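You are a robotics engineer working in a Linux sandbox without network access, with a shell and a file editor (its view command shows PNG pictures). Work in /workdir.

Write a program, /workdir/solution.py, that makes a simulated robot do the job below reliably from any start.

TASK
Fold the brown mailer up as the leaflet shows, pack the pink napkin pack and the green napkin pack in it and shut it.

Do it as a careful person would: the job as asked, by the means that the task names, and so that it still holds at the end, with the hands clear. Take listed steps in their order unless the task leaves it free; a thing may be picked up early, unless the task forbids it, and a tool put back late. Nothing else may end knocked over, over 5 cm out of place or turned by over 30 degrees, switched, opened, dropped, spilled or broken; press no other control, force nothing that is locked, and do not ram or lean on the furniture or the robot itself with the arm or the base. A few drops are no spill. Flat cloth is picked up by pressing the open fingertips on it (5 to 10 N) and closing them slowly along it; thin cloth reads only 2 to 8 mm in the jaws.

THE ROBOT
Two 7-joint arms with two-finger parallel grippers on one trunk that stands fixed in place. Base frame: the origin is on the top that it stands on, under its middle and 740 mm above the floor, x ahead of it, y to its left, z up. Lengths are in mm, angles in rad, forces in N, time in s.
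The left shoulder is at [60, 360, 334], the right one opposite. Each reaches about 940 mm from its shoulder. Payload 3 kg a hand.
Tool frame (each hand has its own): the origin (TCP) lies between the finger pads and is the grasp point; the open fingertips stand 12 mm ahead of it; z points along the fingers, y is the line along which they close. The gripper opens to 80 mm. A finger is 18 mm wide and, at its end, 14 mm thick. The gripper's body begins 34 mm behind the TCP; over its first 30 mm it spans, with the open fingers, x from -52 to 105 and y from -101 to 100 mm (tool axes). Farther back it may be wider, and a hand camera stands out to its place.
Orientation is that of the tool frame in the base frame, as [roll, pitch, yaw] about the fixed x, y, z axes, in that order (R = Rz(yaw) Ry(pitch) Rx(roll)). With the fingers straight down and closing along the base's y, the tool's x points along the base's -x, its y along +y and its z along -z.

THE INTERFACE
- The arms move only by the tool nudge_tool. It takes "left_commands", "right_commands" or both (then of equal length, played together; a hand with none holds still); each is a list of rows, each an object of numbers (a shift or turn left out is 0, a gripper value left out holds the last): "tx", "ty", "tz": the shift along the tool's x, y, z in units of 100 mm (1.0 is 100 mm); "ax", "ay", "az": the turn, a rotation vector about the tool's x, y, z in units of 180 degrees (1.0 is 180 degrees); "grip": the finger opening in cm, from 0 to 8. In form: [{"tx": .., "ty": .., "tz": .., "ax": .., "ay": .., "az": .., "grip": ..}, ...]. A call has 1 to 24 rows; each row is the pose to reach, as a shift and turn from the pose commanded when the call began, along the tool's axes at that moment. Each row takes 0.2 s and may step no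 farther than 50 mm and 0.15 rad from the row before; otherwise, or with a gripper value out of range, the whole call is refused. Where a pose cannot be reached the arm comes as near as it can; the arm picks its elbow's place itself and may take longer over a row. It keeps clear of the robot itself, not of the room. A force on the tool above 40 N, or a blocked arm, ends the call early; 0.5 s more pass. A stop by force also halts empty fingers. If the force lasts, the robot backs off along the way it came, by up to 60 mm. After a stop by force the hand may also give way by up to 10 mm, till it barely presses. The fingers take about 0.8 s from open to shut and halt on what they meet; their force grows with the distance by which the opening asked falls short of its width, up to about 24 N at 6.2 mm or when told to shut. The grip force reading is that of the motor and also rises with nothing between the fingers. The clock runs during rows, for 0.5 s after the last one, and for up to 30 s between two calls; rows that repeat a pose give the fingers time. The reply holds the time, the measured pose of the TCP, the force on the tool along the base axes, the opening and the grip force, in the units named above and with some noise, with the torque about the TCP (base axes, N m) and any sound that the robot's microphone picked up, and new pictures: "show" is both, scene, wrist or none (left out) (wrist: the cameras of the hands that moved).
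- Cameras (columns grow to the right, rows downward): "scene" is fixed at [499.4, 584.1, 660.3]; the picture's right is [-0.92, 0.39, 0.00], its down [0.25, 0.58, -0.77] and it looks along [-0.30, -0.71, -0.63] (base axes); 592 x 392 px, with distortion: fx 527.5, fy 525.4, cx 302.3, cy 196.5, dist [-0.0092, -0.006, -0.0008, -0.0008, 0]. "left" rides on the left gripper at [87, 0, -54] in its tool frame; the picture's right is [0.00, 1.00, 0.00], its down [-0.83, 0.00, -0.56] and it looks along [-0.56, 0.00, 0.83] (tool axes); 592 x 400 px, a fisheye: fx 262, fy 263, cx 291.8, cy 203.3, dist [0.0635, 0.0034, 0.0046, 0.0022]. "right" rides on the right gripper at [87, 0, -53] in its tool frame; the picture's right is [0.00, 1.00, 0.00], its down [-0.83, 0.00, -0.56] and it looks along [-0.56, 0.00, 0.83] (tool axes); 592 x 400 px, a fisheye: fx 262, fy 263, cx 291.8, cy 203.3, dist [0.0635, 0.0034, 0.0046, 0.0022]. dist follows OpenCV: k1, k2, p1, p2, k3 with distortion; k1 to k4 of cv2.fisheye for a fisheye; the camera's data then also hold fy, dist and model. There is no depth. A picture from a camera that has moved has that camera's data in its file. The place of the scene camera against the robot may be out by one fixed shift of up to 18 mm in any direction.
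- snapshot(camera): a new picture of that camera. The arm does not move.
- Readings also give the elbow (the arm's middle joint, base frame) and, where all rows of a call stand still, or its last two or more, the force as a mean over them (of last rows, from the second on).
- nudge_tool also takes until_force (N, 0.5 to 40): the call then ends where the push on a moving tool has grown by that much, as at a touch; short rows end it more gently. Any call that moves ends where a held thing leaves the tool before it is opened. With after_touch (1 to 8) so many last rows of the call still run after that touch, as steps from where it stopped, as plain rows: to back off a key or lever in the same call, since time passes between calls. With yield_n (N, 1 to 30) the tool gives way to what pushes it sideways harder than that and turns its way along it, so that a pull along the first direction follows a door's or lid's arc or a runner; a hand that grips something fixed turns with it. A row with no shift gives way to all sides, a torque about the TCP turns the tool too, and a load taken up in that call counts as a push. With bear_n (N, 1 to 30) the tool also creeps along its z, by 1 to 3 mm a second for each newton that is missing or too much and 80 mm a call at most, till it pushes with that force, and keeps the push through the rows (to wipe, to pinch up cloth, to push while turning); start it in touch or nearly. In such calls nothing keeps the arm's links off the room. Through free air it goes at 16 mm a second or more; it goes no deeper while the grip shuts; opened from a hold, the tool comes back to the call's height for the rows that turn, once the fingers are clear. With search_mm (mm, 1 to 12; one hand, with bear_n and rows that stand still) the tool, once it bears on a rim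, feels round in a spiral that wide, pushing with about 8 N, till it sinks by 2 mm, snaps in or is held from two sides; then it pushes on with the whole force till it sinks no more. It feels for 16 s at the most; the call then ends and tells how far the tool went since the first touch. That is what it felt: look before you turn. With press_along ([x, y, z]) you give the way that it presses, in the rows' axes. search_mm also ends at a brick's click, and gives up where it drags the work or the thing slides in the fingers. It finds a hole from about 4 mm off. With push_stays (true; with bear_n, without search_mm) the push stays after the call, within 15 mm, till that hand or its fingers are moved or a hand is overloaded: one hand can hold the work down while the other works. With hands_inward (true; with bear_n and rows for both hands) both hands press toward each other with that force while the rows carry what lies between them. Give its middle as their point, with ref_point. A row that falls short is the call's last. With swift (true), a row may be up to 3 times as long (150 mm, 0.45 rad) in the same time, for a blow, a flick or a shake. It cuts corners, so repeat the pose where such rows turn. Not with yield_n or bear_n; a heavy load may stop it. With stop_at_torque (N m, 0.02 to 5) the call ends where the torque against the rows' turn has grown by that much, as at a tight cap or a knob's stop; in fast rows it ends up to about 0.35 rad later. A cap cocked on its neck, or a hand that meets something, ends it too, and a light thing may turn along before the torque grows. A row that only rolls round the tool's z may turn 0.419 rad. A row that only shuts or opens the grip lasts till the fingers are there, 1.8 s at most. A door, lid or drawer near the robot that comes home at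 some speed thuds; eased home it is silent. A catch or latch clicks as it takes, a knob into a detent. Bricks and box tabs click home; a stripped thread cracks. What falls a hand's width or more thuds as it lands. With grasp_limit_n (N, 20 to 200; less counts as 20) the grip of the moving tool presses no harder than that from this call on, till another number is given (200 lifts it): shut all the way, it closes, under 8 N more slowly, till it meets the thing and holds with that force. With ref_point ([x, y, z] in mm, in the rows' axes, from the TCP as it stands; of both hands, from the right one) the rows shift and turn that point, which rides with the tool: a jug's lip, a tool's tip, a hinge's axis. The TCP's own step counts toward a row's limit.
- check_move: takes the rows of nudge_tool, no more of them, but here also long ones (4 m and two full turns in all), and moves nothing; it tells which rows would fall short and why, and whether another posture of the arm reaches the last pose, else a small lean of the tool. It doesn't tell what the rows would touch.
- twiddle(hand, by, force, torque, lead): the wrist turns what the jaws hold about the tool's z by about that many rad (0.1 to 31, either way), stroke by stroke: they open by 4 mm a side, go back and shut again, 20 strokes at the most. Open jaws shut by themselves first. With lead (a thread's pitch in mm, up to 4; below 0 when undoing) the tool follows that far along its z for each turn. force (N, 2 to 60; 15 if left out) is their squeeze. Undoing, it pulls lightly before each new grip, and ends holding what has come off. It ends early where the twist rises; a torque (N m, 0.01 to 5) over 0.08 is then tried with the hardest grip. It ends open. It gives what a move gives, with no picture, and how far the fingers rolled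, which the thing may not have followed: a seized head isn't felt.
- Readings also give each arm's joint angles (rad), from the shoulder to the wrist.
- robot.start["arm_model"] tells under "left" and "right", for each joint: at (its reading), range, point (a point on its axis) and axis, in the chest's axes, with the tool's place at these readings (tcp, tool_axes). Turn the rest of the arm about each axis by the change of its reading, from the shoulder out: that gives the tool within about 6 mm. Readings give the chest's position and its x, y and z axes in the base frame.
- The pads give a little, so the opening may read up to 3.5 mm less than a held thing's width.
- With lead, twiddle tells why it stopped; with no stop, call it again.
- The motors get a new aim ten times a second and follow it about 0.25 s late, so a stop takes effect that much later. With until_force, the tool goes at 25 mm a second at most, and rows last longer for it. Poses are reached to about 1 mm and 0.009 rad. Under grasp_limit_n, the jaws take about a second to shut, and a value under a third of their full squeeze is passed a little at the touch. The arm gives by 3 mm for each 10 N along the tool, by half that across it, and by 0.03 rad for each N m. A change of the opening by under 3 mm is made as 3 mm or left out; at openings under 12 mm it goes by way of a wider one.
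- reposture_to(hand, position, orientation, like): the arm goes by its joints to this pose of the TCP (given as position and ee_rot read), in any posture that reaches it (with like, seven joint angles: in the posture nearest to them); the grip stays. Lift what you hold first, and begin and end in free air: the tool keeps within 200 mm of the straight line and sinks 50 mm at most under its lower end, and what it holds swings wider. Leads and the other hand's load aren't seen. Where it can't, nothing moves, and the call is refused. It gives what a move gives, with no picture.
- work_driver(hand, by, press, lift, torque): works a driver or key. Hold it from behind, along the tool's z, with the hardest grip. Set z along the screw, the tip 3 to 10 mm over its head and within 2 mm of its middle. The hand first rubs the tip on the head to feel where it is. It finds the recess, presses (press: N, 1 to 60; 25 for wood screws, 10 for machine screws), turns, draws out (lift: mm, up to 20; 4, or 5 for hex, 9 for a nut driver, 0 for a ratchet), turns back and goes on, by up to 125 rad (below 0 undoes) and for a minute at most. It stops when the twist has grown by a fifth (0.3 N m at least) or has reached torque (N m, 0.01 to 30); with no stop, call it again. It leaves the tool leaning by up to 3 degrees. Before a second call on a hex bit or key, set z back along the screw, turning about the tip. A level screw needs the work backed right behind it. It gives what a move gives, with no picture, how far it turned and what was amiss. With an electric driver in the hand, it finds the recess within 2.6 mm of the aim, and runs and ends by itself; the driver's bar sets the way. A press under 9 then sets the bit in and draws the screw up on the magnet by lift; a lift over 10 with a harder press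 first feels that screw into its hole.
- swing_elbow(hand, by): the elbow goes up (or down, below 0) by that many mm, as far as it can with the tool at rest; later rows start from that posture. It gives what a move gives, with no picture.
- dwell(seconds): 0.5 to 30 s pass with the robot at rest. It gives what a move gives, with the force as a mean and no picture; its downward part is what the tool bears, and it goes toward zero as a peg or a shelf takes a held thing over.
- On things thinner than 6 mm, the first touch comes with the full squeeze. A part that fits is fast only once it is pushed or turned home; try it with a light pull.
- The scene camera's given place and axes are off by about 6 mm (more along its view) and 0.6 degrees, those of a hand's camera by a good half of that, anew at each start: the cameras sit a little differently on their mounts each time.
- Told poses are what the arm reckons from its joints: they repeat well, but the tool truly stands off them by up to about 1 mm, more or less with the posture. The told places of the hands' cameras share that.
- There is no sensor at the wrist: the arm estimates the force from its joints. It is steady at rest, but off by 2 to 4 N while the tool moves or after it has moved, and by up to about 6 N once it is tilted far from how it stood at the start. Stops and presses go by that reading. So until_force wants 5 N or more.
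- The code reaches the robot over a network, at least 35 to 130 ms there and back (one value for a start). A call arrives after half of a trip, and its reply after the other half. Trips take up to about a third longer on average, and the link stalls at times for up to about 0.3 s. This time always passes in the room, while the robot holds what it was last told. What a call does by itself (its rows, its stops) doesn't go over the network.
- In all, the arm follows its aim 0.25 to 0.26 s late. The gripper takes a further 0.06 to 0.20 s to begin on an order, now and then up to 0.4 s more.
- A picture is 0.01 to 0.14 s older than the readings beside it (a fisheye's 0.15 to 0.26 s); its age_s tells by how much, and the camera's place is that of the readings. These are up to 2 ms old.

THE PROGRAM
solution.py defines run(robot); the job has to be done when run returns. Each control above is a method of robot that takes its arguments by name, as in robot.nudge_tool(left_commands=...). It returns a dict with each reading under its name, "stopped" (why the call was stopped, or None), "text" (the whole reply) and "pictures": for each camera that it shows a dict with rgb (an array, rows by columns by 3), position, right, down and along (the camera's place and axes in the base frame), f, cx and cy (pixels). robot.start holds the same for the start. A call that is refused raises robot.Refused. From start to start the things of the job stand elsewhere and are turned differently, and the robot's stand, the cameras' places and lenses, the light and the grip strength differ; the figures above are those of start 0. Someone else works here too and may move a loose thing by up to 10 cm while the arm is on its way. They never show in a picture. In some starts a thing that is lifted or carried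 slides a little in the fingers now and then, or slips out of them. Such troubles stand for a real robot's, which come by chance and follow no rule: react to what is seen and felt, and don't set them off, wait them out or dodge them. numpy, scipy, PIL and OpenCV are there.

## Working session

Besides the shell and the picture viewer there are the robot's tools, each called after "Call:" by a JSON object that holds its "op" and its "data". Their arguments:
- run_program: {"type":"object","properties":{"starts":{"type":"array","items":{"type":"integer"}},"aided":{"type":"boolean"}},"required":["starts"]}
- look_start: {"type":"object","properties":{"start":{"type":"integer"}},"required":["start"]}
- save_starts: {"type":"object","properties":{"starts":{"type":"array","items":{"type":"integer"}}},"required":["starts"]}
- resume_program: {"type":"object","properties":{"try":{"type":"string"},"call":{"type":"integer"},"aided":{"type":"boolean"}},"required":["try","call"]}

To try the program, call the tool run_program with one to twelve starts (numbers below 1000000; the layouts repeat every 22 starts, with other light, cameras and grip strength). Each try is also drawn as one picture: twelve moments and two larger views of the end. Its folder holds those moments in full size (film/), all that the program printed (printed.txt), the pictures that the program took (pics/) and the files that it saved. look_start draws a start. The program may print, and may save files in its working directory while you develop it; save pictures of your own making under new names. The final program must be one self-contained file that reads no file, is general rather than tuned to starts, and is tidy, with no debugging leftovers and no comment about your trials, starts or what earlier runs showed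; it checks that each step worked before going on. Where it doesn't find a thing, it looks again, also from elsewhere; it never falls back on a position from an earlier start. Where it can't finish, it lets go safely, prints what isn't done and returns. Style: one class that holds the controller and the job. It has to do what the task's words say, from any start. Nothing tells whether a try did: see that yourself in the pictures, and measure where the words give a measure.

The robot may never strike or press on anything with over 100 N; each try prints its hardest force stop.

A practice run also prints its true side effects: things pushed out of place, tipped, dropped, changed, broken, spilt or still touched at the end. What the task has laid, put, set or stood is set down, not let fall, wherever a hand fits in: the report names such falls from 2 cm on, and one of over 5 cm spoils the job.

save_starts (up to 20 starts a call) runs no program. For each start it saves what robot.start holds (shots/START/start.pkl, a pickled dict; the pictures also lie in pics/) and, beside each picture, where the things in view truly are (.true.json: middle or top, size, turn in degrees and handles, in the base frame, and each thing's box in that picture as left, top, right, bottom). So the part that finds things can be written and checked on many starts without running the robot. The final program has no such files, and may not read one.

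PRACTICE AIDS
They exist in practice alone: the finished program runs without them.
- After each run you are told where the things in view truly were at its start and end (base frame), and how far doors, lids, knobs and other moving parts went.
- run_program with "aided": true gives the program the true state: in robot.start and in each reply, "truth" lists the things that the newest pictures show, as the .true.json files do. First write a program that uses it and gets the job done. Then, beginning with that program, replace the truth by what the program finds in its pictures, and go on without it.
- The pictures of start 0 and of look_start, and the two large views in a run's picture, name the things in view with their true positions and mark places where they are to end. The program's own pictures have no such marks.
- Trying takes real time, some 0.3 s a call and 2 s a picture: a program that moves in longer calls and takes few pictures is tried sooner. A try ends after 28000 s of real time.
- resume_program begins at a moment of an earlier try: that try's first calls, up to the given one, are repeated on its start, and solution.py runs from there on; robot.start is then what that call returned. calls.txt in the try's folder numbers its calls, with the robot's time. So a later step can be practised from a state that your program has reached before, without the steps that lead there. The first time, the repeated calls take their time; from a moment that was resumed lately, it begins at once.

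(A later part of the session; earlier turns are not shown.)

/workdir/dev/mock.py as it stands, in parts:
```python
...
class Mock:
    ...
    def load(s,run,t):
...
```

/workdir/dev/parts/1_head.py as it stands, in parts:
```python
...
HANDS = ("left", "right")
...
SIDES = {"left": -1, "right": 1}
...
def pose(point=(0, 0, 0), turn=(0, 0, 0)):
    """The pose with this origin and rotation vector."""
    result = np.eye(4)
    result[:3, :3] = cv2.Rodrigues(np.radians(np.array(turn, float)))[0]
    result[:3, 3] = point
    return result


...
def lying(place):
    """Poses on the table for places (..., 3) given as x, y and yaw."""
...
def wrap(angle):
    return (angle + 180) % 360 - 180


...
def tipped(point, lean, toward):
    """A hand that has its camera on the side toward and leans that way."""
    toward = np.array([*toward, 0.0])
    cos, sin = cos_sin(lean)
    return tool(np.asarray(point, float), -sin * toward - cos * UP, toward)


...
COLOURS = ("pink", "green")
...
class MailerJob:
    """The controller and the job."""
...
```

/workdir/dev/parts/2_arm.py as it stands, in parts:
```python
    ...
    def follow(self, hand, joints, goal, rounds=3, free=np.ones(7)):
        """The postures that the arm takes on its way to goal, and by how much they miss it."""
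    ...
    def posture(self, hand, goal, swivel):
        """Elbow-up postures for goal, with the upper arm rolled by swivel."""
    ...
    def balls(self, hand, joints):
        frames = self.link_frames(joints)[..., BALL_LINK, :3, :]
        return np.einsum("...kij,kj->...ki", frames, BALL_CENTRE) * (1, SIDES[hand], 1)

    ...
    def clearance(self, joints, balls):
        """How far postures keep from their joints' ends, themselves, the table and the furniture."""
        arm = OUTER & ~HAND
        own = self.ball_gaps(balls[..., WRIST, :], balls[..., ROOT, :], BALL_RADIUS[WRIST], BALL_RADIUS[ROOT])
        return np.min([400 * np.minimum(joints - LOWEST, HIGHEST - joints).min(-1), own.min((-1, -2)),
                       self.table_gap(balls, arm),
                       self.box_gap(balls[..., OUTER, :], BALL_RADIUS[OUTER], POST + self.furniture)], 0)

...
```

Call:
{"op": "resume_program", "data": {"try": "038_start18", "call": 166, "aided": true}}

```text
start 18: the program ran to its end; ended at 763 s after 90 calls; force stops 0; side effects: none; picture: runs/039_start18/film.png
truly, at the start (base frame, mm): brown mailer middle [273.0, -32.0, 2.0], turned 86.0 degrees; pink napkin pack middle [264.0, -484.0, 8.0], turned -18.0 degrees; brown mailer inside top [269.0, -32.0, 3.0], turned 86.0 degrees; green napkin pack middle [283.0, 312.0, 8.0], turned -13.0 degrees; brown mailer right front ear middle [369.0, 82.0, 2.0], turned to -0.0 degrees (shut 90.0, open 0.0); brown mailer front wall middle [361.0, -38.0, 2.0], turned to 0.0 degrees (shut 90.0, open 0.0); brown mailer left front ear middle [352.0, -159.0, 2.0], turned to -0.0 degrees (shut 90.0, open 0.0); brown mailer right wall top middle [285.0, 128.0, 2.0], turned to 0.0 degrees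 (shut 90.0, open 0.0); brown mailer right inner wall middle [287.0, 161.0, 2.0], turned to 0.0 degrees (shut 90.0, open 0.0); brown mailer right outer wall middle [282.0, 96.0, 2.0], turned to -0.0 degrees (shut 90.0, open 0.0); brown mailer left inner wall middle [260.0, -225.0, 2.0], turned to 0.0 degrees (shut 90.0, open 0.0); brown mailer left wall top middle [262.0, -193.0, 2.0], turned to 0.0 degrees (shut 90.0, open 0.0); brown mailer left outer wall middle [264.0, -160.0, 2.0], turned to -0.0 degrees (shut 90.0, open 0.0)
truly, at the end (base frame, mm): brown mailer middle [385.0, -5.0, 2.0], turned -108.0 degrees; pink napkin pack middle [264.0, -484.0, 8.0], turned -18.0 degrees; brown mailer inside top [389.0, -6.0, 3.0], turned -108.0 degrees; green napkin pack middle [284.0, 313.0, 8.0], turned -11.0 degrees; brown mailer lid middle [385.0, -5.0, 59.0], turned to 90.5 degrees (shut 90.0, open 0.0); brown mailer tuck flap middle [331.0, 12.0, 31.0], turned to 89.1 degrees (shut 90.0, open 0.0); brown mailer front wall middle [328.0, 13.0, 31.0], turned to 89.1 degrees (shut 90.0, open 0.0); brown mailer right wall top middle [356.0, -96.0, 60.0], turned to 92.1 degrees (shut 90.0, open 0.0); brown mailer left wall top middle [414.0, 86.0, 61.0], turned to 86.3 degrees (shut 90.0, open 0.0); brown mailer right lid wing middle [358.0, -88.0, 37.0], turned to 88.9 degrees (shut 90.0, open 0.0); brown mailer left lid wing middle [411.0, 77.0, 37.0], turned to 91.8 degrees (shut 90.0, open 0.0); brown mailer right front ear middle [324.0, -85.0, 30.0], turned to 89.5 degrees (shut 90.0, open 0.0); brown mailer left front ear middle [382.0, 96.0, 30.0], turned to 89.5 degrees (shut 90.0, open 0.0); brown mailer right inner wall middle [357.0, -92.0, 31.0], turned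 to 87.2 degrees (shut 90.0, open 0.0); brown mailer left inner wall middle [413.0, 82.0, 32.0], turned to 93.0 degrees (shut 90.0, open 0.0); brown mailer right outer wall middle [355.0, -99.0, 31.0], turned to 89.5 degrees (shut 90.0, open 0.0)
truly, parts that move: brown mailer right front ear turns from 90 (shut) to 0 (open) degrees: -0 at the start, -4.4 to 151.7 on the way, 89.5 at the end; brown mailer front wall turns from 90 (shut) to 0 (open) degrees: 0 at the start, 0 to 90.2 on the way, 89.1 at the end; brown mailer left front ear turns from 90 (shut) to 0 (open) degrees: -0 at the start, -4.4 to 152.5 on the way, 89.5 at the end; brown mailer right wall top turns from 90 (shut) to 0 (open) degrees: 0 at the start, -0.5 to 98.1 on the way, 92.1 at the end; brown mailer right inner wall turns from 90 (shut) to 0 (open) degrees: 0 at the start, 0 to 97.7 on the way, 87.2 at the end; brown mailer right outer wall turns from 90 (shut) to 0 (open) degrees: -0 at the start, -0 to 90.5 on the way, 89.5 at the end; brown mailer left inner wall turns from 90 (shut) to 0 (open) degrees: 0 at the start, 0 to 113.2 on the way, 93 at the end; brown mailer left wall top turns from 90 (shut) to 0 (open) degrees: 0 at the start, 0 to 88.2 on the way, 86.3 at the end
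F0,1,2 w2.9
172 fold_wing M+0+0+0  |l F-2,2,11 w2.9 e4
   posture right off 0.07 False
175 fold_flap M+0+0+0  |r F0,-1,2 w80.1
177 fold M+0+1+1 ld=2 rw=160 |r F2,-1,-1 w79.8
179 away M+0+1+1 rw=93 |r F-2,2,-3 w80.1
181 leave_wall M+1+1+1 ld=5 |l F-1,1,1 w72.0
182 leave_wall M+1+1+1  |l F-1,1,-2 w72.0
== W1: call 183 t552 cpu41
haul right [364.   2. -44.] [364.5   1.  -74.5] [ 365.    0. -105.]
   posture left off 0.07 False
188 take_wall M+0+0+0  |r F0,-1,0 w72.0
189 hold M-1-1+0  |r F-0,-0,-1 w2.6
190 grip M-1-1+0  |r F-0,-0,-2 w2.6
191 haul M+2+1-61  |r F1,1,1 w2.6
192 leave_wall M-1-0+0  |r F0,1,-1 w71.8
193 leave_wall M-1-0+0  |r F-1,0,-2 w71.8
prepared left [ 365.    1. -105.] swivels [-0.7, 0.0] gap 11
197 take_wall M+0+0+0  |r F-0,-1,2 w71.8
198 hold M+1+0+0  |r F-1,-1,1 w2.9
199 grip M+1+0+0  |r F-1,-1,-0 w2.9
200 fold_wing M+1+0+0  |r F2,-1,11 w2.9 e4
202 fold_flap M+1+0+0  |l F1,0,-1 w79.8
204 fold M+2+1-1 ld=2 lw=159 |l F-0,0,2 w79.8
206 away M+2+1-1 lw=92 |l F-1,1,-1 w79.8
208 leave_wall M+1+1-1 ld=5 |r F0,2,-0 w72.0
209 leave_wall M+1+1-1 rw=84 |r F0,1,-1 w72.0 e2
== W2: call 210 t642 cpu63
prepared left [ 366.    0. -106.] swivels [0.3, 0.0] gap 32
   posture right off 0.07 False
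   posture right off 0.08 False
   posture right off 0.08 True
215 take_wall M+0+0+0  |r F1,0,1 w72.0
216 hold M+1+0+0  |r F-2,-2,-1 w2.9
217 grip M+1+0+0  |r F-2,-2,-1 w2.9
218 kink_tuck M+1+0+0  |r F0,-3,10 w2.9 e4
220 kink_tuck M+1+0+0  |l F-1,1,1 w59.8
221 hold M+1+0+0 t=-5 |l F-0,2,1 w2.9
222 grip M+1+0+0  |l F-1,1,1 w2.9
223 kink M+1+0+0 bw=86 ld=-8 t=43 |l F-3,-3,4 w2.9 e2
225 away M+1+0+0 bw=90 t=22 |l F-2,1,0 w49.7
228 leave_wall M+1+0+0 ld=1 |r F-0,1,1 w72.0
229 leave_wall M+1+0+0  |r F-2,-0,-0 w72.0
== TK: call 230 t692 cpu64
   posture right off 0.07 False
   posture right off 0.07 False
   posture right off 0.07 True
236 fold_tuck M+0+0+0  |r F0,0,0 w79.8
237 fold_tuck M-1+3-1 ld=4 t=64 |r F-2,-0,6 w79.8 e2
238 fold_tuck M-1+14-2 ld=8 t=108 |r F-0,-3,3 w79.8
240 away M-1+13-2 ld=2 t=62 |r F1,0,-0 w79.8
== T: call 241 t723 cpu65
244 shut_lid M+0+0+0 tilt1 t=72 |r F1,-1,3 w69.9
245 mount M-1+3+0 ld=9 t=127 |r F0,1,6 w27.0 e2
246 part M-1+3+0 ld=27 t=129 |r F-0,0,8 w28.1 e3
247 part M-1-1+0 ld=40 t=131 rw=87 |r F-1,-0,6 w31.7 e2
249 part M-0+1+0 ld=56 |r F-1,1,5 w31.7
250 part M-0+7+0 ld=74 t=134 rw=89 |r F-1,0,4 w26.8
251 loose M-1+6+0 t=102 |r F-1,2,2 w70.2
252 shut M-1+6+0 ld=90 t=89 |r F-0,-1,4 w70.2
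254 away M-1+6+0  |r F-0,1,-2 w69.9
256 end M+0+0+0
```

View /workdir/runs/039_start18/film.png

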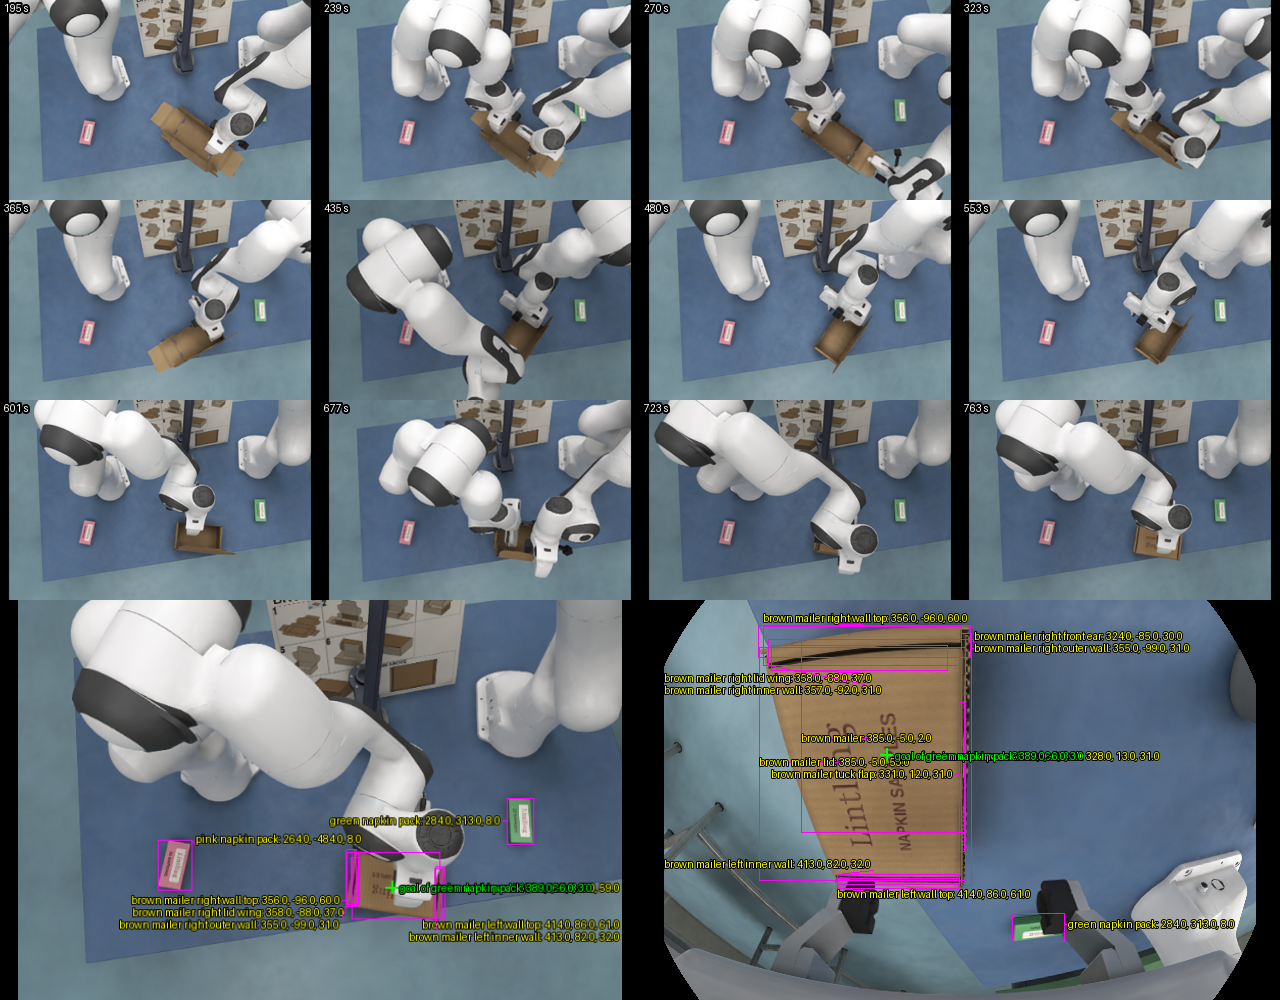

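```bash
cd /workdir/runs/039_start18; ls . pics film; cat printed.txt | head -30; tail -40 calls.txt
```

```text
.:
calls.txt
film
film.png
pics
printed.txt
solution.py
state.pkl

film:
00_195s.png
01_239s.png
02_270s.png
03_323s.png
04_365s.png
05_435s.png
06_480s.png
07_553s.png
08_601s.png
09_677s.png
10_723s.png
11_763s.png

pics:
206_scene.json
206_scene.png
225_scene.json
225_scene.png
237_scene.json
237_scene.png
254_scene.json
254_scene.png
275_scene.json
275_scene.png
286_scene.json
286_scene.png
302_scene.json
302_scene.png
state at 166 [2, 0]
prepared right [363.   2. -45.] swivels [-0.7, -0.7] gap 10
169 take_wall M+1+1+0 bw=89 |l F-0,1,1 w72.0
170 hold M+0+0+0  |l F1,1,1 w2.9
171 grip M+0+0+0  |l F0,1,2 w2.9
172 fold_wing M+0+0+0  |l F-2,2,11 w2.9 e4
   posture right off 0.07 False
175 fold_flap M+0+0+0  |r F0,-1,2 w80.1
177 fold M+0+1+1 ld=2 rw=160 |r F2,-1,-1 w79.8
179 away M+0+1+1 rw=93 |r F-2,2,-3 w80.1
181 leave_wall M+1+1+1 ld=5 |l F-1,1,1 w72.0
182 leave_wall M+1+1+1  |l F-1,1,-2 w72.0
== W1: call 183 t552 cpu41
haul right [364.   2. -44.] [364.5   1.  -74.5] [ 365.    0. -105.]
   posture left off 0.07 False
188 take_wall M+0+0+0  |r F0,-1,0 w72.0
189 hold M-1-1+0  |r F-0,-0,-1 w2.6
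190 grip M-1-1+0  |r F-0,-0,-2 w2.6
191 haul M+2+1-61  |r F1,1,1 w2.6
192 leave_wall M-1-0+0  |r F0,1,-1 w71.8
193 leave_wall M-1-0+0  |r F-1,0,-2 w71.8
prepared left [ 365.    1. -105.] swivels [-0.7, 0.0] gap 11
197 take_wall M+0+0+0  |r F-0,-1,2 w71.8
198 hold M+1+0+0  |r F-1,-1,1 w2.9
199 grip M+1+0+0  |r F-1,-1,-0 w2.9
200 fold_wing M+1+0+0  |r F2,-1,11 w2.9 e4
202 fold_flap M+1+0+0  |l F1,0,-1 w79.8
204 fold M+2+1-1 ld=2 lw=159 |l F-0,0,2 w79.8
206 away M+2+1-1 lw=92 |l F-1,1,-1 w79.8
208 leave_wall M+1+1-1 ld=5 |r F0,2,-0 w72.0
217 659.8 s nudge_tool
218 660.9 s nudge_tool
219 664.9 s reposture_to
220 666.8 s nudge_tool
221 668.4 s nudge_tool
222 669.2 s nudge_tool
223 672.3 s nudge_tool
224 676.9 s dwell
225 682.2 s nudge_tool
226 685.1 s reposture_to
227 687.2 s reposture_to
228 689.8 s nudge_tool
229 691.7 s nudge_tool
230 691.8 s snapshot
231 692.8 s reposture_to
232 697.3 s reposture_to
233 701.8 s reposture_to
234 703.1 s reposture_to
235 704.1 s reposture_to
236 706.4 s nudge_tool
237 710.8 s nudge_tool
238 714.4 s nudge_tool
239 719.1 s dwell
240 722.7 s nudge_tool
241 722.9 s snapshot
242 723.9 s reposture_to
243 725.0 s reposture_to
244 727.4 s nudge_tool
245 730.9 s nudge_tool
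246 733.9 s nudge_tool
247 737.0 s nudge_tool
248 739.7 s nudge_tool
249 741.0 s nudge_tool
250 744.4 s nudge_tool
251 747.4 s nudge_tool
252 749.9 s nudge_tool
253 754.5 s dwell
254 756.7 s nudge_tool
255 762.4 s dwell
256 762.5 s snapshot
```

```bash
cd /workdir/dev; cat cam.py; sed -n 1,80p mock.py; cat t4.py | head -30
```

```text
import numpy as np, cv2, json
def load(f):
    c=json.load(open(f.replace('.png','.json'))); c['rgb']=cv2.imread(f)[:,:,::-1].copy(); return c
def project(c,P):
    P=np.asarray(P,float); d=P-np.array(c['position'])
    x=d@np.array(c['right']); y=d@np.array(c['down']); z=d@np.array(c['along']); k=c['dist']
    if c['model']=='fisheye':
        r=np.hypot(x,y)+1e-9; t=np.arctan2(r,z); t2=t*t
        s=t*(1+t2*(k[0]+t2*(k[1]+t2*(k[2]+t2*k[3]))))/r
        u,v=x*s,y*s
    else:
        z=np.maximum(z,1); x=x/z;y=y/z;r2=x*x+y*y; g=1+r2*(k[0]+r2*(k[1]+r2*k[4]))
        u=x*g+2*k[2]*x*y+k[3]*(r2+2*x*x); v=y*g+k[2]*(r2+2*y*y)+2*k[3]*x*y
    return np.stack([c['cx']+c['f']*u,c['cy']+c['fy']*v],-1)
def rect(c,o,ex,ey,xr,yr,s):
    xs=np.arange(xr[0],xr[1],1/s); ys=np.arange(yr[1],yr[0],-1/s)
    X,Y=np.meshgrid(xs,ys); P=np.array(o)+X[...,None]*np.array(ex)+Y[...,None]*np.array(ey)
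    uv=project(c,P).astype(np.float32)
    return cv2.remap(c['rgb'],uv[...,0],uv[...,1],cv2.INTER_CUBIC)
def grid(im,xr,yr,s,st=20):
    im=im.copy(); o=im.copy()
    for x in range(int(np.ceil(xr[0]/st))*st,xr[1],st):
        u=int((x-xr[0])*s); cv2.line(o,(u,0),(u,im.shape[0]),(255,255,0),1); cv2.putText(im,str(x),(u+1,12),0,.35,(255,255,255),1);cv2.putText(o,str(x),(u+1,12),0,.35,(255,255,255),1)
    for y in range(int(np.ceil(yr[0]/st))*st,yr[1],st):
        v=int((yr[1]-y)*s); cv2.line(o,(0,v),(im.shape[1],v),(255,255,0),1); cv2.putText(im,str(y),(0,v-1),0,.35,(255,255,255),1);cv2.putText(o,str(y),(0,v-1),0,.35,(255,255,255),1)
    return cv2.addWeighted(im,.8,o,.2,0)
"""Own stand-in for the robot: floating compliant hands + card physics, kinematic arms for clearances."""
import numpy as np, mujoco, pickle, json, cv2, copy
from scipy.spatial.transform import Rotation as Rot
from scipy.spatial import ConvexHull
import kin
from kin import fk, ik, logR, box, cyl
def mir(P): return [(-x,y) for x,y in P]
def sym(P): return P+mir(P)[::-1]
def rect(x0,x1,y0,y1): return [(x0,y0),(x1,y0),(x1,y1),(x0,y1)]
EAR=[(94.8,65),(145,65),(148,68),(148,98),(124,112),(94.8,114)]
WING=[(86,121),(98,125),(113,136),(126,152),(134.5,168),(134.5,206),(86,224)]
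def panels():
    P={'base':(None,None,None,rect(-98.2,98.2,-59,59)),
     'front wall':('base',(0,-59),(-1,0),rect(-94.8,94.8,-117.5,-59)),
     'back wall':('base',(0,59),(1,0),rect(-94.8,94.8,59,117.7)),
     'lid':('back wall',(0,117.7),(1,0),rect(-86,86,117.7,232.3)),
     'tuck flap':('lid',(0,232.3),(1,0),sym([(80.5,232.3),(80.5,264),(75,278),(61,284)]))}
    for s,n in ((1,'right'),(-1,'left')):
        f=lambda Q:[(s*x,y) for x,y in Q]
        P[n+' front ear']=('front wall',(s*94.8,-88),(0,-s),f([(x,-y) for x,y in EAR]))
        P[n+' back ear']=('back wall',(s*94.8,88),(0,-s),f(EAR))
        P[n+' outer wall']=('base',(s*98.2,0),(0,-s),f(rect(98.2,157.3,-59.3,59.3)))
        P[n+' wall top']=(n+' outer wall',(s*157.3,0),(0,-s),f(rect(157.3,164.2,-55,55)))
        P[n+' inner wall']=(n+' wall top',(s*164.2,0),(0,-s),f([(164.2,-55),(219.5,-52.5),(219.5,52.5),(164.2,55)]))
        P[n+' lid wing']=('lid',(s*86,175),(0,-s),f(WING))
    return P
PAN=panels()
PAR=dict(k=0.0062,yld=13.,fr=0.0,dens=10.,mu_t=.5,mu_c=.5,mu_f=.8,soft=1,tau=2.)   # k: Nm/rad per mm of crease
def fm(a): return ' '.join('%.6g'%x for x in np.ravel(a))
def build(par):
    meshes=[]
    def mesh(P):
        meshes.append('<mesh name="m%d" vertex="%s"/>'%(len(meshes),fm(np.array(P)/1000))); return 'm%d'%(len(meshes)-1)
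    def body(n,org):
        pa,pv,ax,poly=PAN[n]; o=np.array([*(pv or (0,0)),1.5]); poly=np.array(poly,float)
        s='<body name="%s" pos="%s">'%(n,fm((o-org)/1000))
        if pa:
            L=np.ptp(poly@np.array(ax,float))
            s+='<joint name="%s" axis="%g %g 0" stiffness="%g" damping="%g" armature="3e-5" frictionloss="%g" solimpfriction="0.99 0.999 0.001" solreffriction="0.004 1"/>'%(n,*ax,par['k']*L,par['k']*L*.06,par['fr']*L)
        else: s+='<freejoint name="base"/>'
        V=np.array([[x,y,z] for x,y in poly for z in (0,3)])-o
        if len(poly)==4 and len(set(poly[:,0]))==2 and len(set(poly[:,1]))==2:
            g='type="box" pos="%s" size="%s"'%(fm(V.mean(0)/1000),fm(np.ptp(V,axis=0)/2000))
        else: g='type="mesh" mesh="%s"'%mesh(V)
        s+='<geom name="%s" %s density="%g" friction="%g" contype="1" conaffinity="7"/>'%(n,g,par['dens']/.003,par['mu_c'])
        B=lambda x0,x1,y0,y1:'<geom name="%s %g %g" type="box" pos="%s" size="%s" density="%g" friction="%g" contype="1" conaffinity="7"/>'%(n,x0,y0,fm((np.array([x0+x1,y0+y1,3])/2-o)/1000),fm(np.abs([x1-x0,y1-y0,3])/2000),par['dens']/.003,par['mu_c'])
        if n=='base':
            s=s.replace('size="0.0982','size="0.0895')
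            for k in (1,-1): s+=B(k*94,k*98.2,-59,59)+''.join(B(k*89.5,k*94,*y) for y in ((-59,-43),(-18.5,18.5),(43,59)))
        if 'inner' in n:
            k=np.sign(pv[0]); s+=B(k*219.5,k*224.2,20,41)+B(k*219.5,k*224.2,-41,-20)
        return s+''.join(body(c,o) for c in PAN if PAN[c][0]==n)+'</body>'
    W=body('base',np.zeros(3)); A='';E=''
    for n in ('pink','green'):
        W+='<body name="%s"><freejoint name="%s"/><geom name="%s" type="box" size=".0525 .026 .008" mass=".6" friction=".5" contype="1" conaffinity="7"/></body>'%(n,n,n)
    for h in ('left','right'):
        W+='<body name="%s_aim" mocap="true"><site name="%s_aim"/></body>'%(h,h)
        W+='<body name="%s_hand" gravcomp="1"><freejoint name="%s"/><inertial pos="0 0 0" mass="3" diaginertia=".03 .03 .03"/><site name="%s"/>'%(h,h,h)
        for i,P in enumerate(kin.HAND): W+='<geom name="%s_%s" type="mesh" mesh="%s" contype="2" conaffinity="4" friction=".5"/>'%(h,['palm','block','cam','stalk'][i],mesh(P))
        for k in (1,-1):
            W+='<body name="%s_f%d" gravcomp="1"><inertial pos="0 0 0" mass=".1" diaginertia="1e-5 1e-5 1e-5"/><joint name="%s_f%d" type="slide" axis="0 %d 0" range="0 .04" damping="150" solreflimit=".004 1" solimplimit=".99 .999 .001"/>'%(h,k,h,k,k)
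            W+='<geom name="%s_f%d" type="box" pos="0 %g .002" size=".0087 .007 .010" contype="2" conaffinity="4" friction="%g" priority="1"/>'%(h,k,.007*k,par['mu_f'])
            W+='<geom name="%s_f%d_" type="mesh" mesh="%s" contype="2" conaffinity="4" friction=".5" priority="1"/></body>'%(h,k,mesh(np.vstack([kin.FINGER[:8],box((-8.7,8.7),(.5,14),(-8,-6))])*[1,k,1]))
            A+='<position name="%s_f%d" joint="%s_f%d" kp="7800" forcerange="-24 24"/>'%(h,k,h,k)
        W+='</body>'; E+='<joint joint1="%s_f1" joint2="%s_f-1" solref=".004 1" solimp=".99 .999 .001"/>'%(h,h)
        for i,(k,b) in enumerate([(6700,280),(6700,280),(3300,200),(33,2),(33,2),(33,2)]):
            A+='<position site="%s" refsite="%s_aim" gear="%s" kp="%g" kv="%g"/>'%(h,h,fm(np.eye(6)[i]),k,b)
        for i in kin.LINK:
            W+='<body name="%s_l%d" mocap="true">'%(h,i)+''.join('<geom name="%s_l%d_%d" type="mesh" mesh="%s" contype="0" conaffinity="0"/>'%(h,i,j,mesh(P*([1,-1,1] if h=='left' else 1))) for j,P in enumerate(kin.LINK[i]))+'</body>'
    for i,P in enumerate([cyl([0,0,0],[0,0,1],46,3,75),box((-100,55),(-30,30),(80,105)),cyl([0,0,0],[0,0,1],20,75,900)]):
        W+='<geom name="post%d" type="mesh" mesh="%s" contype="0" conaffinity="0"/>'%(i,mesh(P))
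    W+='<body name="table" mocap="true"><geom name="table" type="box" size=".38 .7 .015" friction="%g" contype="4" conaffinity="3"/></body>'%par['mu_t']
    return '''<mujoco><compiler angle="radian"/><option gravity="0 0 -.49" timestep=".002" noslip_iterations="10" noslip_tolerance="1e-9" integrator="implicitfast" cone="elliptic" impratio="100"><flag multiccd="enable"/></option>
    <default><geom solref=".01 1" solimp=".98 .999 .0005"/></default><asset>%s</asset><worldbody>%s</worldbody><equality>%s</equality><actuator>%s</actuator></mujoco>'''%(''.join(meshes),W,E,A)
def quat(R): return Rot.from_matrix(R).as_quat(scalar_first=True)
EDGE=dict(zip(range(22),[415,392,405,298,448,390,392,408,298,335,340,398,298,392,350,402,298,438,455,650,650,358]))
class Refused(Exception): pass
class Mock:
    Refused=Refused
    def __init__(s,start,par=None,pose=None,edge=None,warn=12):
import sys,time,pickle,numpy as np,mock
ns={}; exec(open('/workdir/solution.py').read(),ns); globals().update(ns)
r=mock.Mock(18); r.restore('ck/W2.pkl'); j=Aided(r); j.angles['tuck']=90
for place in ((380,0,-90),(280,0,-90),(380,0,-60),(380,0,-120),(380,0,-30),(280,0,-30)):
  F=lying(place)[None]; print(place)
  H={}
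  for k in ((-5,22),(-45,0),(-45,0,1),(-20,12,1),(-5,22,1)):
    o=j.options('left',F,[j.wall_hold(*k)]); H[k]=o; print('  hold',k,[round(x[0][0]) for x in o])
  for n,w in [('tuck%d'%c,j.tuck_stroke(c)) for c in (1,-1)]:
    o=j.options('right',F,[w]); print('  ',n,[round(x[0][0]) for x in o],{k:round(max(min(j.apart(a[3],b[3][:,-1:]).min(),a[0][0]+50,b[0][0]+50) for a in o for b in h)) for k,h in H.items()})
```

```bash
cd /workdir/dev; cat > t5.py <<'E'
import sys,time,pickle,json,glob,numpy as np
src=''.join(open(f).read() for f in sorted(glob.glob('parts/*.py'))); exec(src)
np.set_printoptions(precision=1,suppress=True,linewidth=200)
EDGES=[415,392,405,298,448,390,392,408,298,335,340,398,298,392,350,402,298,438,455,650,650,358]
class R: pass
rng=np.random.default_rng(0)
for st in range(22):
    r=R(); r.start=pickle.load(open('/workdir/shots/%d/start.pkl'%st,'rb')); j=MailerJob(r); e=EDGES[st]
    j.table=np.array([(1,0,e),(-1,0,760-e),(0,1,850),(0,-1,850)],float)
    T={}
    for k in (st,st+22):
      for f in glob.glob('/workdir/shots/%d/pics/*.true.json'%k):
        d=json.load(open(f)); d=d['things'] if isinstance(d,dict) and 'things' in d else d
        for t in d: T.setdefault(t['name'],t)
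    for c in COLOURS:
        t=T.get(c+' napkin pack')
        if not t: print(st,c,'none'); continue
        p=np.array([*t['centre'][:2],t['yaw']]); F=lying(p); out=[]
        for hand in HANDS:
            best=(-99,)
            for end in (1,-1):
                goal=F@tipped((25*end,0,7),0,(end,0))
                seeds=np.tile(j.posture(hand,goal,0),(150,1)); seeds[:,0]+=rng.uniform(-1.5,1.5,150); seeds[:,2]=rng.uniform(-1.5,1.5,150); seeds[:,4]=rng.uniform(-2.5,2.5,150); seeds[:,3]=np.minimum(seeds[:,3],2.9); seeds[:,6]=rng.uniform(-3.5,2,150)
                q,m=j.follow(hand,seeds,goal,25)
                q[:,6]=-.785+np.radians(wrap(np.degrees(q[:,6]+.785)))
                g=np.where(m>1,-99,j.clearance(q,j.balls(hand,q)))
                q2,m2=q,0
                for z in (30,60,100):
                    q2,m2=j.follow(hand,q2,pose((0,0,z))@goal,4); g=np.minimum(g,np.where(m2>1,-99,j.clearance(q2,j.balls(hand,q2))))
                i=g.argmax()
                if g[i]>best[0]: best=(g[i],end,q[i])
            d=np.hypot(p[0]-60,p[1]+360*SIDES[hand])
            out.append('%s d%3.0f '%(hand[0],d)+('g%3.0f e%+d %s'%best if best[0]>-30 else '-'))
        print(st,c[0],p.round(),' | '.join(out))
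E
timeout 500 python3 t5.py
```

```text
0 p [ 261. -488. -128.] l d871 - | r d238 g 47 e-1 [-0.5  0.4 -0.2  2.7 -2.3 -0.1 -2.5]
0 g [152. 217. -92.] l d170 g  9 e+1 [ 1.4  0.3 -0.   2.8  2.5  0.   0.4] | r d584 g 83 e-1 [ 0.4  1.3  1.1  1.8 -1.4  1.1 -2.5]
1 p [ 235. -324.  -79.] l d706 g 99 e-1 [ 0.7  1.   0.7  1.6 -0.8  0.8  0.4] | r d179 g  2 e+1 [-0.3  0.3  0.1  2.9 -2.5  0.   0.4]
1 g [207. 324.  45.] l d151 g-17 e+1 [ 0.6  0.3 -0.1  2.9  2.5  0.1  1.8] | r d700 g 99 e-1 [ 0.8  1.   0.6  1.6 -0.7  0.8  1. ]
2 p [ 235. -192.   -1.] l d579 g 99 e+1 [ 0.8  0.7  0.4  2.  -0.5  0.5 -1.6] | r d243 g 44 e+1 [ 0.8  0.4 -0.3  2.7 -2.2 -0.2 -0.4]
2 g [ 258.  416. -114.] l d206 g 34 e-1 [-0.6  0.3 -0.1  2.8 -2.3 -0.  -0.3] | r d801 g 99 e+1 [ 0.9  1.4  1.   0.9 -1.1  1.2  0.5]
3 p [  28. -138.  -63.] l d499 g 10 e+1 [ 2.7  0.9 -1.   2.2  1.2  0.8 -3.4] | r d224 g-21 e-1 [-0.7 -0.5  2.2  2.9 -1.4 -0.4 -2.3]
3 g [198. 529.  50.] l d218 g 51 e+1 [-0.8  0.3  0.2  2.7  2.2 -0.1  1.2] | r d900 -
4 p [ 128. -163.  162.] l d527 g 61 e-1 [ 0.1  1.6  1.3  2.1 -1.7  1.3 -1.2] | r d208 g -5 e+1 [ 0.5  0.6  1.   3.   1.1 -0.6  0.7]
4 g [313. 378. 153.] l d254 g 45 e+1 [ 0.   0.3  0.1  2.8  2.2 -0.1 -2.5] | r d780 g 99 e-1 [ 0.9  1.3  0.7  0.9 -0.8  1.1 -1.2]
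5 p [ 277. -331.  103.] l d724 g 99 e-1 [ 0.9  1.2  0.6  1.2 -0.7  1.  -2.9] | r d219 g 23 e+1 [ 0.6  0.3  0.   2.8  2.2 -0.  -0.3]
5 g [250. 300.  82.] l d199 g 17 e-1 [ 0.7  0.3 -0.   2.8  2.3  0.  -0.2] | r d687 g 99 e+1 [ 0.7  1.1  0.8  1.4 -0.9  0.9 -2.8]
6 p [ 210. -502. -161.] l d875 - | r d207 g 30 e-1 [-0.4  0.3  0.   2.8  2.2 -0.   0.3]
6 g [319. 191.  71.] l d309 g 29 e+1 [ 1.8  0.5 -0.9  2.8  1.6  0.4 -2.5] | r d609 g 99 e-1 [ 0.5  0.8  0.6  2.  -0.7  0.6  0.4]
7 p [ 261. -336. -173.] l d724 g 99 e-1 [ 0.8  1.1  0.6  1.3 -0.7  0.9 -1.4] | r d202 g 39 e-1 [ 0.3  0.3  0.1  2.8  2.2 -0.   1.2]
7 g [236. 326. 162.] l d179 g 16 e-1 [ 0.5  0.3 -0.   2.8  2.3  0.   1. ] | r d708 g 99 e-1 [ 0.6  1.2  0.9  1.4 -1.   1.  -1.1]
8 p [199. -88.  57.] l d469 g 63 e+1 [-0.1  1.1  1.1  2.4 -1.5  0.9  0. ] | r d305 g 38 e+1 [ 1.   0.3 -0.   2.9 -0.3 -0.  -2.8]
8 g [ 59. 566. -71.] l d206 g 19 e-1 [-1.8  0.3 -0.1  2.8 -2.2 -0.  -1. ] | r d926 -
9 p [ 200. -284.   26.] l d659 g 99 e+1 [ 0.9  0.9  0.5  1.7 -0.6  0.7 -1. ] | r d159 g  8 e+1 [ 0.9  0.3 -0.1  2.9  2.5  0.   1. ]
9 g [259. 357. -39.] l d199 g 30 e+1 [ 0.4  0.3  0.   2.8  2.2 -0.   0.7] | r d744 g 99 e+1 [ 0.8  1.2  0.7  1.3 -0.8  1.  -0.8]
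10 p [ 271. -468. -173.] l d854 - | r d237 g 46 e-1 [-0.5  0.4  0.3  2.7  2.2 -0.1  0.6]
10 g [116. 183.  38.] l d186 g  3 e-1 [ 1.7  0.3 -0.   2.8  2.4  0.  -0.1] | r d546 g 46 e+1 [ 0.4  1.1  1.   2.  -1.3  0.9 -1.6]
11 p [ 235. -394. -150.] l d774 g 99 e-1 [ 0.9  1.4  0.9  1.  -1.   1.1 -1. ] | r d178 g 14 e-1 [ 0.2  0.3 -0.   2.8  2.4  0.   0.4]
11 g [172. 212. -45.] l d186 g 21 e+1 [ 1.2  0.3  0.   2.8  2.3 -0.   1.3] | r d583 g 85 e+1 [ 0.3  1.2  1.1  2.  -1.4  1.  -0.2]
12 p [ 118. -133.  108.] l d496 g 35 e-1 [ 0.2  1.2  1.1  2.2 -1.5  1.  -2.1] | r d234 g 15 e-1 [ 1.5  0.3  0.1  2.8  2.3 -0.  -2.7]
12 g [ -2. 585. 142.] l d233 g 49 e+1 [-1.8  0.4 -0.3  2.7 -2.2 -0.1 -0.5] | r d947 -
13 p [ 242. -340.  165.] l d723 g 99 e-1 [ 0.8  1.2  0.6  1.3 -0.7  0.9 -1.8] | r d183 g 17 e-1 [ 0.3  0.3  0.   2.8  2.4 -0.   1.4]
13 g [ 218.  317. -127.] l d164 g -7 e-1 [-0.3  0.3  0.1  2.9 -2.5  0.1  0.1] | r d695 g 99 e+1 [ 0.6  1.2  0.9  1.6 -1.1  1.   1. ]
14 p [ 186. -568.  120.] l d937 - | r d243 g 44 e-1 [-1.2  0.4  0.3  2.6  2.3 -0.2  1. ]
14 g [ 168.  175. -144.] l d214 g 25 e+1 [ 1.4  0.3  0.1  2.8  2.3 -0.  -0.2] | r d546 g 84 e-1 [ 0.2  1.2  1.1  2.  -1.4  1.  -1.6]
15 p [ 328. -456.  131.] l d859 - | r d285 g 46 e+1 [-0.4  0.4  0.3  2.7  2.3 -0.2 -1.5]
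15 g [139. 217.  58.] l d163 g -6 e-1 [ 1.6  0.3 -0.1  2.9  2.5  0.1  0.1] | r d582 g 84 e+1 [ 0.3  1.5  1.3  1.9 -1.6  1.3 -2. ]
16 p [136. -99.  26.] l d465 g 38 e+1 [ 0.1  0.9  1.   2.4 -1.4  0.8 -0.4] | r d272 g 36 e+1 [ 1.   0.4  0.4  2.5  2.4 -0.2  1.6]
16 g [164. 530.  17.] l d199 g 30 e+1 [-0.6  0.3  0.   2.8  2.2 -0.   0.6] | r d896 -
17 p [ 292. -387.  -48.] l d782 g 99 e-1 [ 0.8  1.3  0.9  1.1 -1.   1.1  0.8] | r d234 g 51 e+1 [-0.1  0.4 -0.3  2.7 -2.3 -0.1 -0.4]
17 g [293. 370. 172.] l d233 g 46 e-1 [ 0.1  0.4 -0.3  2.7 -2.2 -0.1 -1.3] | r d766 g 99 e+1 [ 0.9  1.3  0.7  1.1 -0.8  1.1  1.7]
18 p [ 264. -484.  -18.] l d868 - | r d239 g 42 e+1 [-0.4  0.4 -0.3  2.7 -2.2 -0.2 -1.3]
18 g [283. 312. -13.] l d228 g 50 e+1 [ 0.3  0.4 -0.3  2.7 -2.3 -0.1 -1.1] | r d708 g 99 e+1 [ 0.6  1.2  0.9  1.4 -1.   1.  -1.2]
19 p [ 77. 591. 104.] l d232 g 46 e+1 [-1.6  0.4  0.3  2.7  2.2 -0.1  1.4] | r d951 -
19 g [101. -89. 155.] l d451 g 33 e-1 [ 0.   1.3  1.2  2.3 -1.6  1.1 -1.2] | r d274 g 33 e-1 [ 1.5  0.4 -0.4  2.7 -2.2 -0.2  0.7]
20 p [  8. 134. -28.] l d232 g-14 e-1 [ 2.2  0.3  0.1  2.8  2.1 -0.  -0.4] | r d497 g -5 e-1 [ 2.7  0.8 -0.8  2.2  1.1  0.6  1.5]
20 g [ 181. -534.   34.] l d902 - | r d212 g 22 e-1 [-1.3  0.3 -0.   2.8 -2.3 -0.   0.4]
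21 p [ 224. -338.  144.] l d717 g 99 e-1 [ 0.8  1.2  0.7  1.3 -0.8  1.  -2.1] | r d165 g  8 e-1 [ 0.4  0.3 -0.1  2.9  2.5  0.   1.7]
21 g [251. 305. -35.] l d199 g 34 e+1 [ 0.5  0.3  0.1  2.8  2.2 -0.   0.9] | r d692 g 99 e+1 [ 0.8  1.   0.5  1.6 -0.6  0.8 -0.9]
```

```bash
cd /workdir/dev; python3 - <<'E'
import cv2,numpy as np
ims=[cv2.resize(cv2.imread('/workdir/shots/%d/pics/000_scene.png'%s),(296,196)) for s in range(0,30)]
for i,im in enumerate(ims): cv2.putText(im,str(i),(4,16),0,.6,(0,255,255),2)
cv2.imwrite('/workdir/v/a.png',np.vstack([np.hstack(ims[i:i+5]) for i in range(0,30,5)]))
ims=[cv2.resize(cv2.imread('/workdir/shots/%d/pics/000_%s.png'%(s,h)),(296,200)) for s in range(0,15) for h in ('left','right')]
cv2.imwrite('/workdir/v/b.png',np.vstack([np.hstack(ims[i:i+6]) for i in range(0,30,6)]))
E
cat /workdir/shots/3/pics/000_left.json; python3 -c "
import pickle;d=pickle.load(open('/workdir/shots/3/start.pkl','rb'));print({k:(v if k!='rgb' else v.shape) for k,v in d['pictures']['left'].items()})"; cat /workdir/shots/19/pics/000_scene.true.json | head -c 1500
```

```text
{"position": [-18.2, 779.3, 324.5], "right": [0.0007, 1.0, -0.0006], "down": [0.8261, -0.0003, 0.5634], "along": [0.5634, -0.0008, -0.8261], "f": 262.0, "cx": 291.8, "cy": 203.3, "fy": 263.0, "dist": [0.0635, 0.0034, 0.0046, 0.0022], "model": "fisheye", "age_s": 0.181}{'position': array([-18.2, 779.3, 324.5]), 'right': array([ 7.e-04,  1.e+00, -6.e-04]), 'down': array([ 8.261e-01, -3.000e-04,  5.634e-01]), 'along': array([ 5.634e-01, -8.000e-04, -8.261e-01]), 'f': 262.0, 'cx': 291.8, 'cy': 203.3, 'fy': 263.0, 'dist': array([0.0635, 0.0034, 0.0046, 0.0022]), 'model': 'fisheye', 'age_s': 0.181, 'rgb': (400, 592, 3)}
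{"time_s": 0.0, "things": [{"name": "brown mailer", "centre": [14.0, 196.0, 2.0], "size": [196.0, 118.0, 3.0], "yaw": -96.0, "tilt": 0, "foot_top_z": [0.0, 3.0], "box": [257, 235, 318, 256]}, {"name": "pink napkin pack", "centre": [77.0, 591.0, 8.0], "size": [105.0, 52.0, 16.0], "yaw": 104.0, "tilt": 0, "foot_top_z": [0.0, 16.0], "box": [208, 213, 229, 222]}, {"name": "brown mailer inside", "top": [18.0, 196.0, 3.0], "size": [152.0, 91.0], "yaw": -96.0}, {"name": "green napkin pack", "centre": [101.0, -89.0, 8.0], "size": [105.0, 52.0, 16.0], "yaw": 155.0, "tilt": 0, "foot_top_z": [0.0, 16.0], "box": [365, 250, 410, 264]}, {"name": "mailer leaflet", "centre": [460.0, 88.0, 133.0], "size": [420.0, 193.0, 265.0], "yaw": -92.0, "tilt": 0, "foot_top_z": [0.0, 265.0], "box": [344, 142, 475, 244]}, {"name": "brown mailer tuck flap", "centre": [271.0, 168.0, 2.0], "handles": [[289.0, 167.0, 2.0]], "moves": "turns", "axis": [-0.11, -0.99, 0.0], "pivot": [245.0, 171.0, 2.0], "now": -0.0, "shut_open": [90.0, 0.0], "box": [350, 228, 375, 238]}, {"name": "brown mailer right lid wing", "centre": [178.0, 69.0, 2.0], "handles": [[188.0, 48.0, 2.0]], "moves": "turns", "axis": [-0.99, 0.11, 0.0], "pivot": [177.0, 91.0, 2.0], "now": 0.0, "shut_open": [90.0, 0.0], "box": [355, 238, 374, 245]}, {"name": "brown mailer lid", "centre": [188.0, 177.0, 2.0], "moves": "turns", "axis": [-0.11, -0.99, 0.0], "pivot": [131.0, 184.0, 2.0], "now": -0.0, "shut_open": [90.0, 0.0], "box": [319, 233, 368, 240]}
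```

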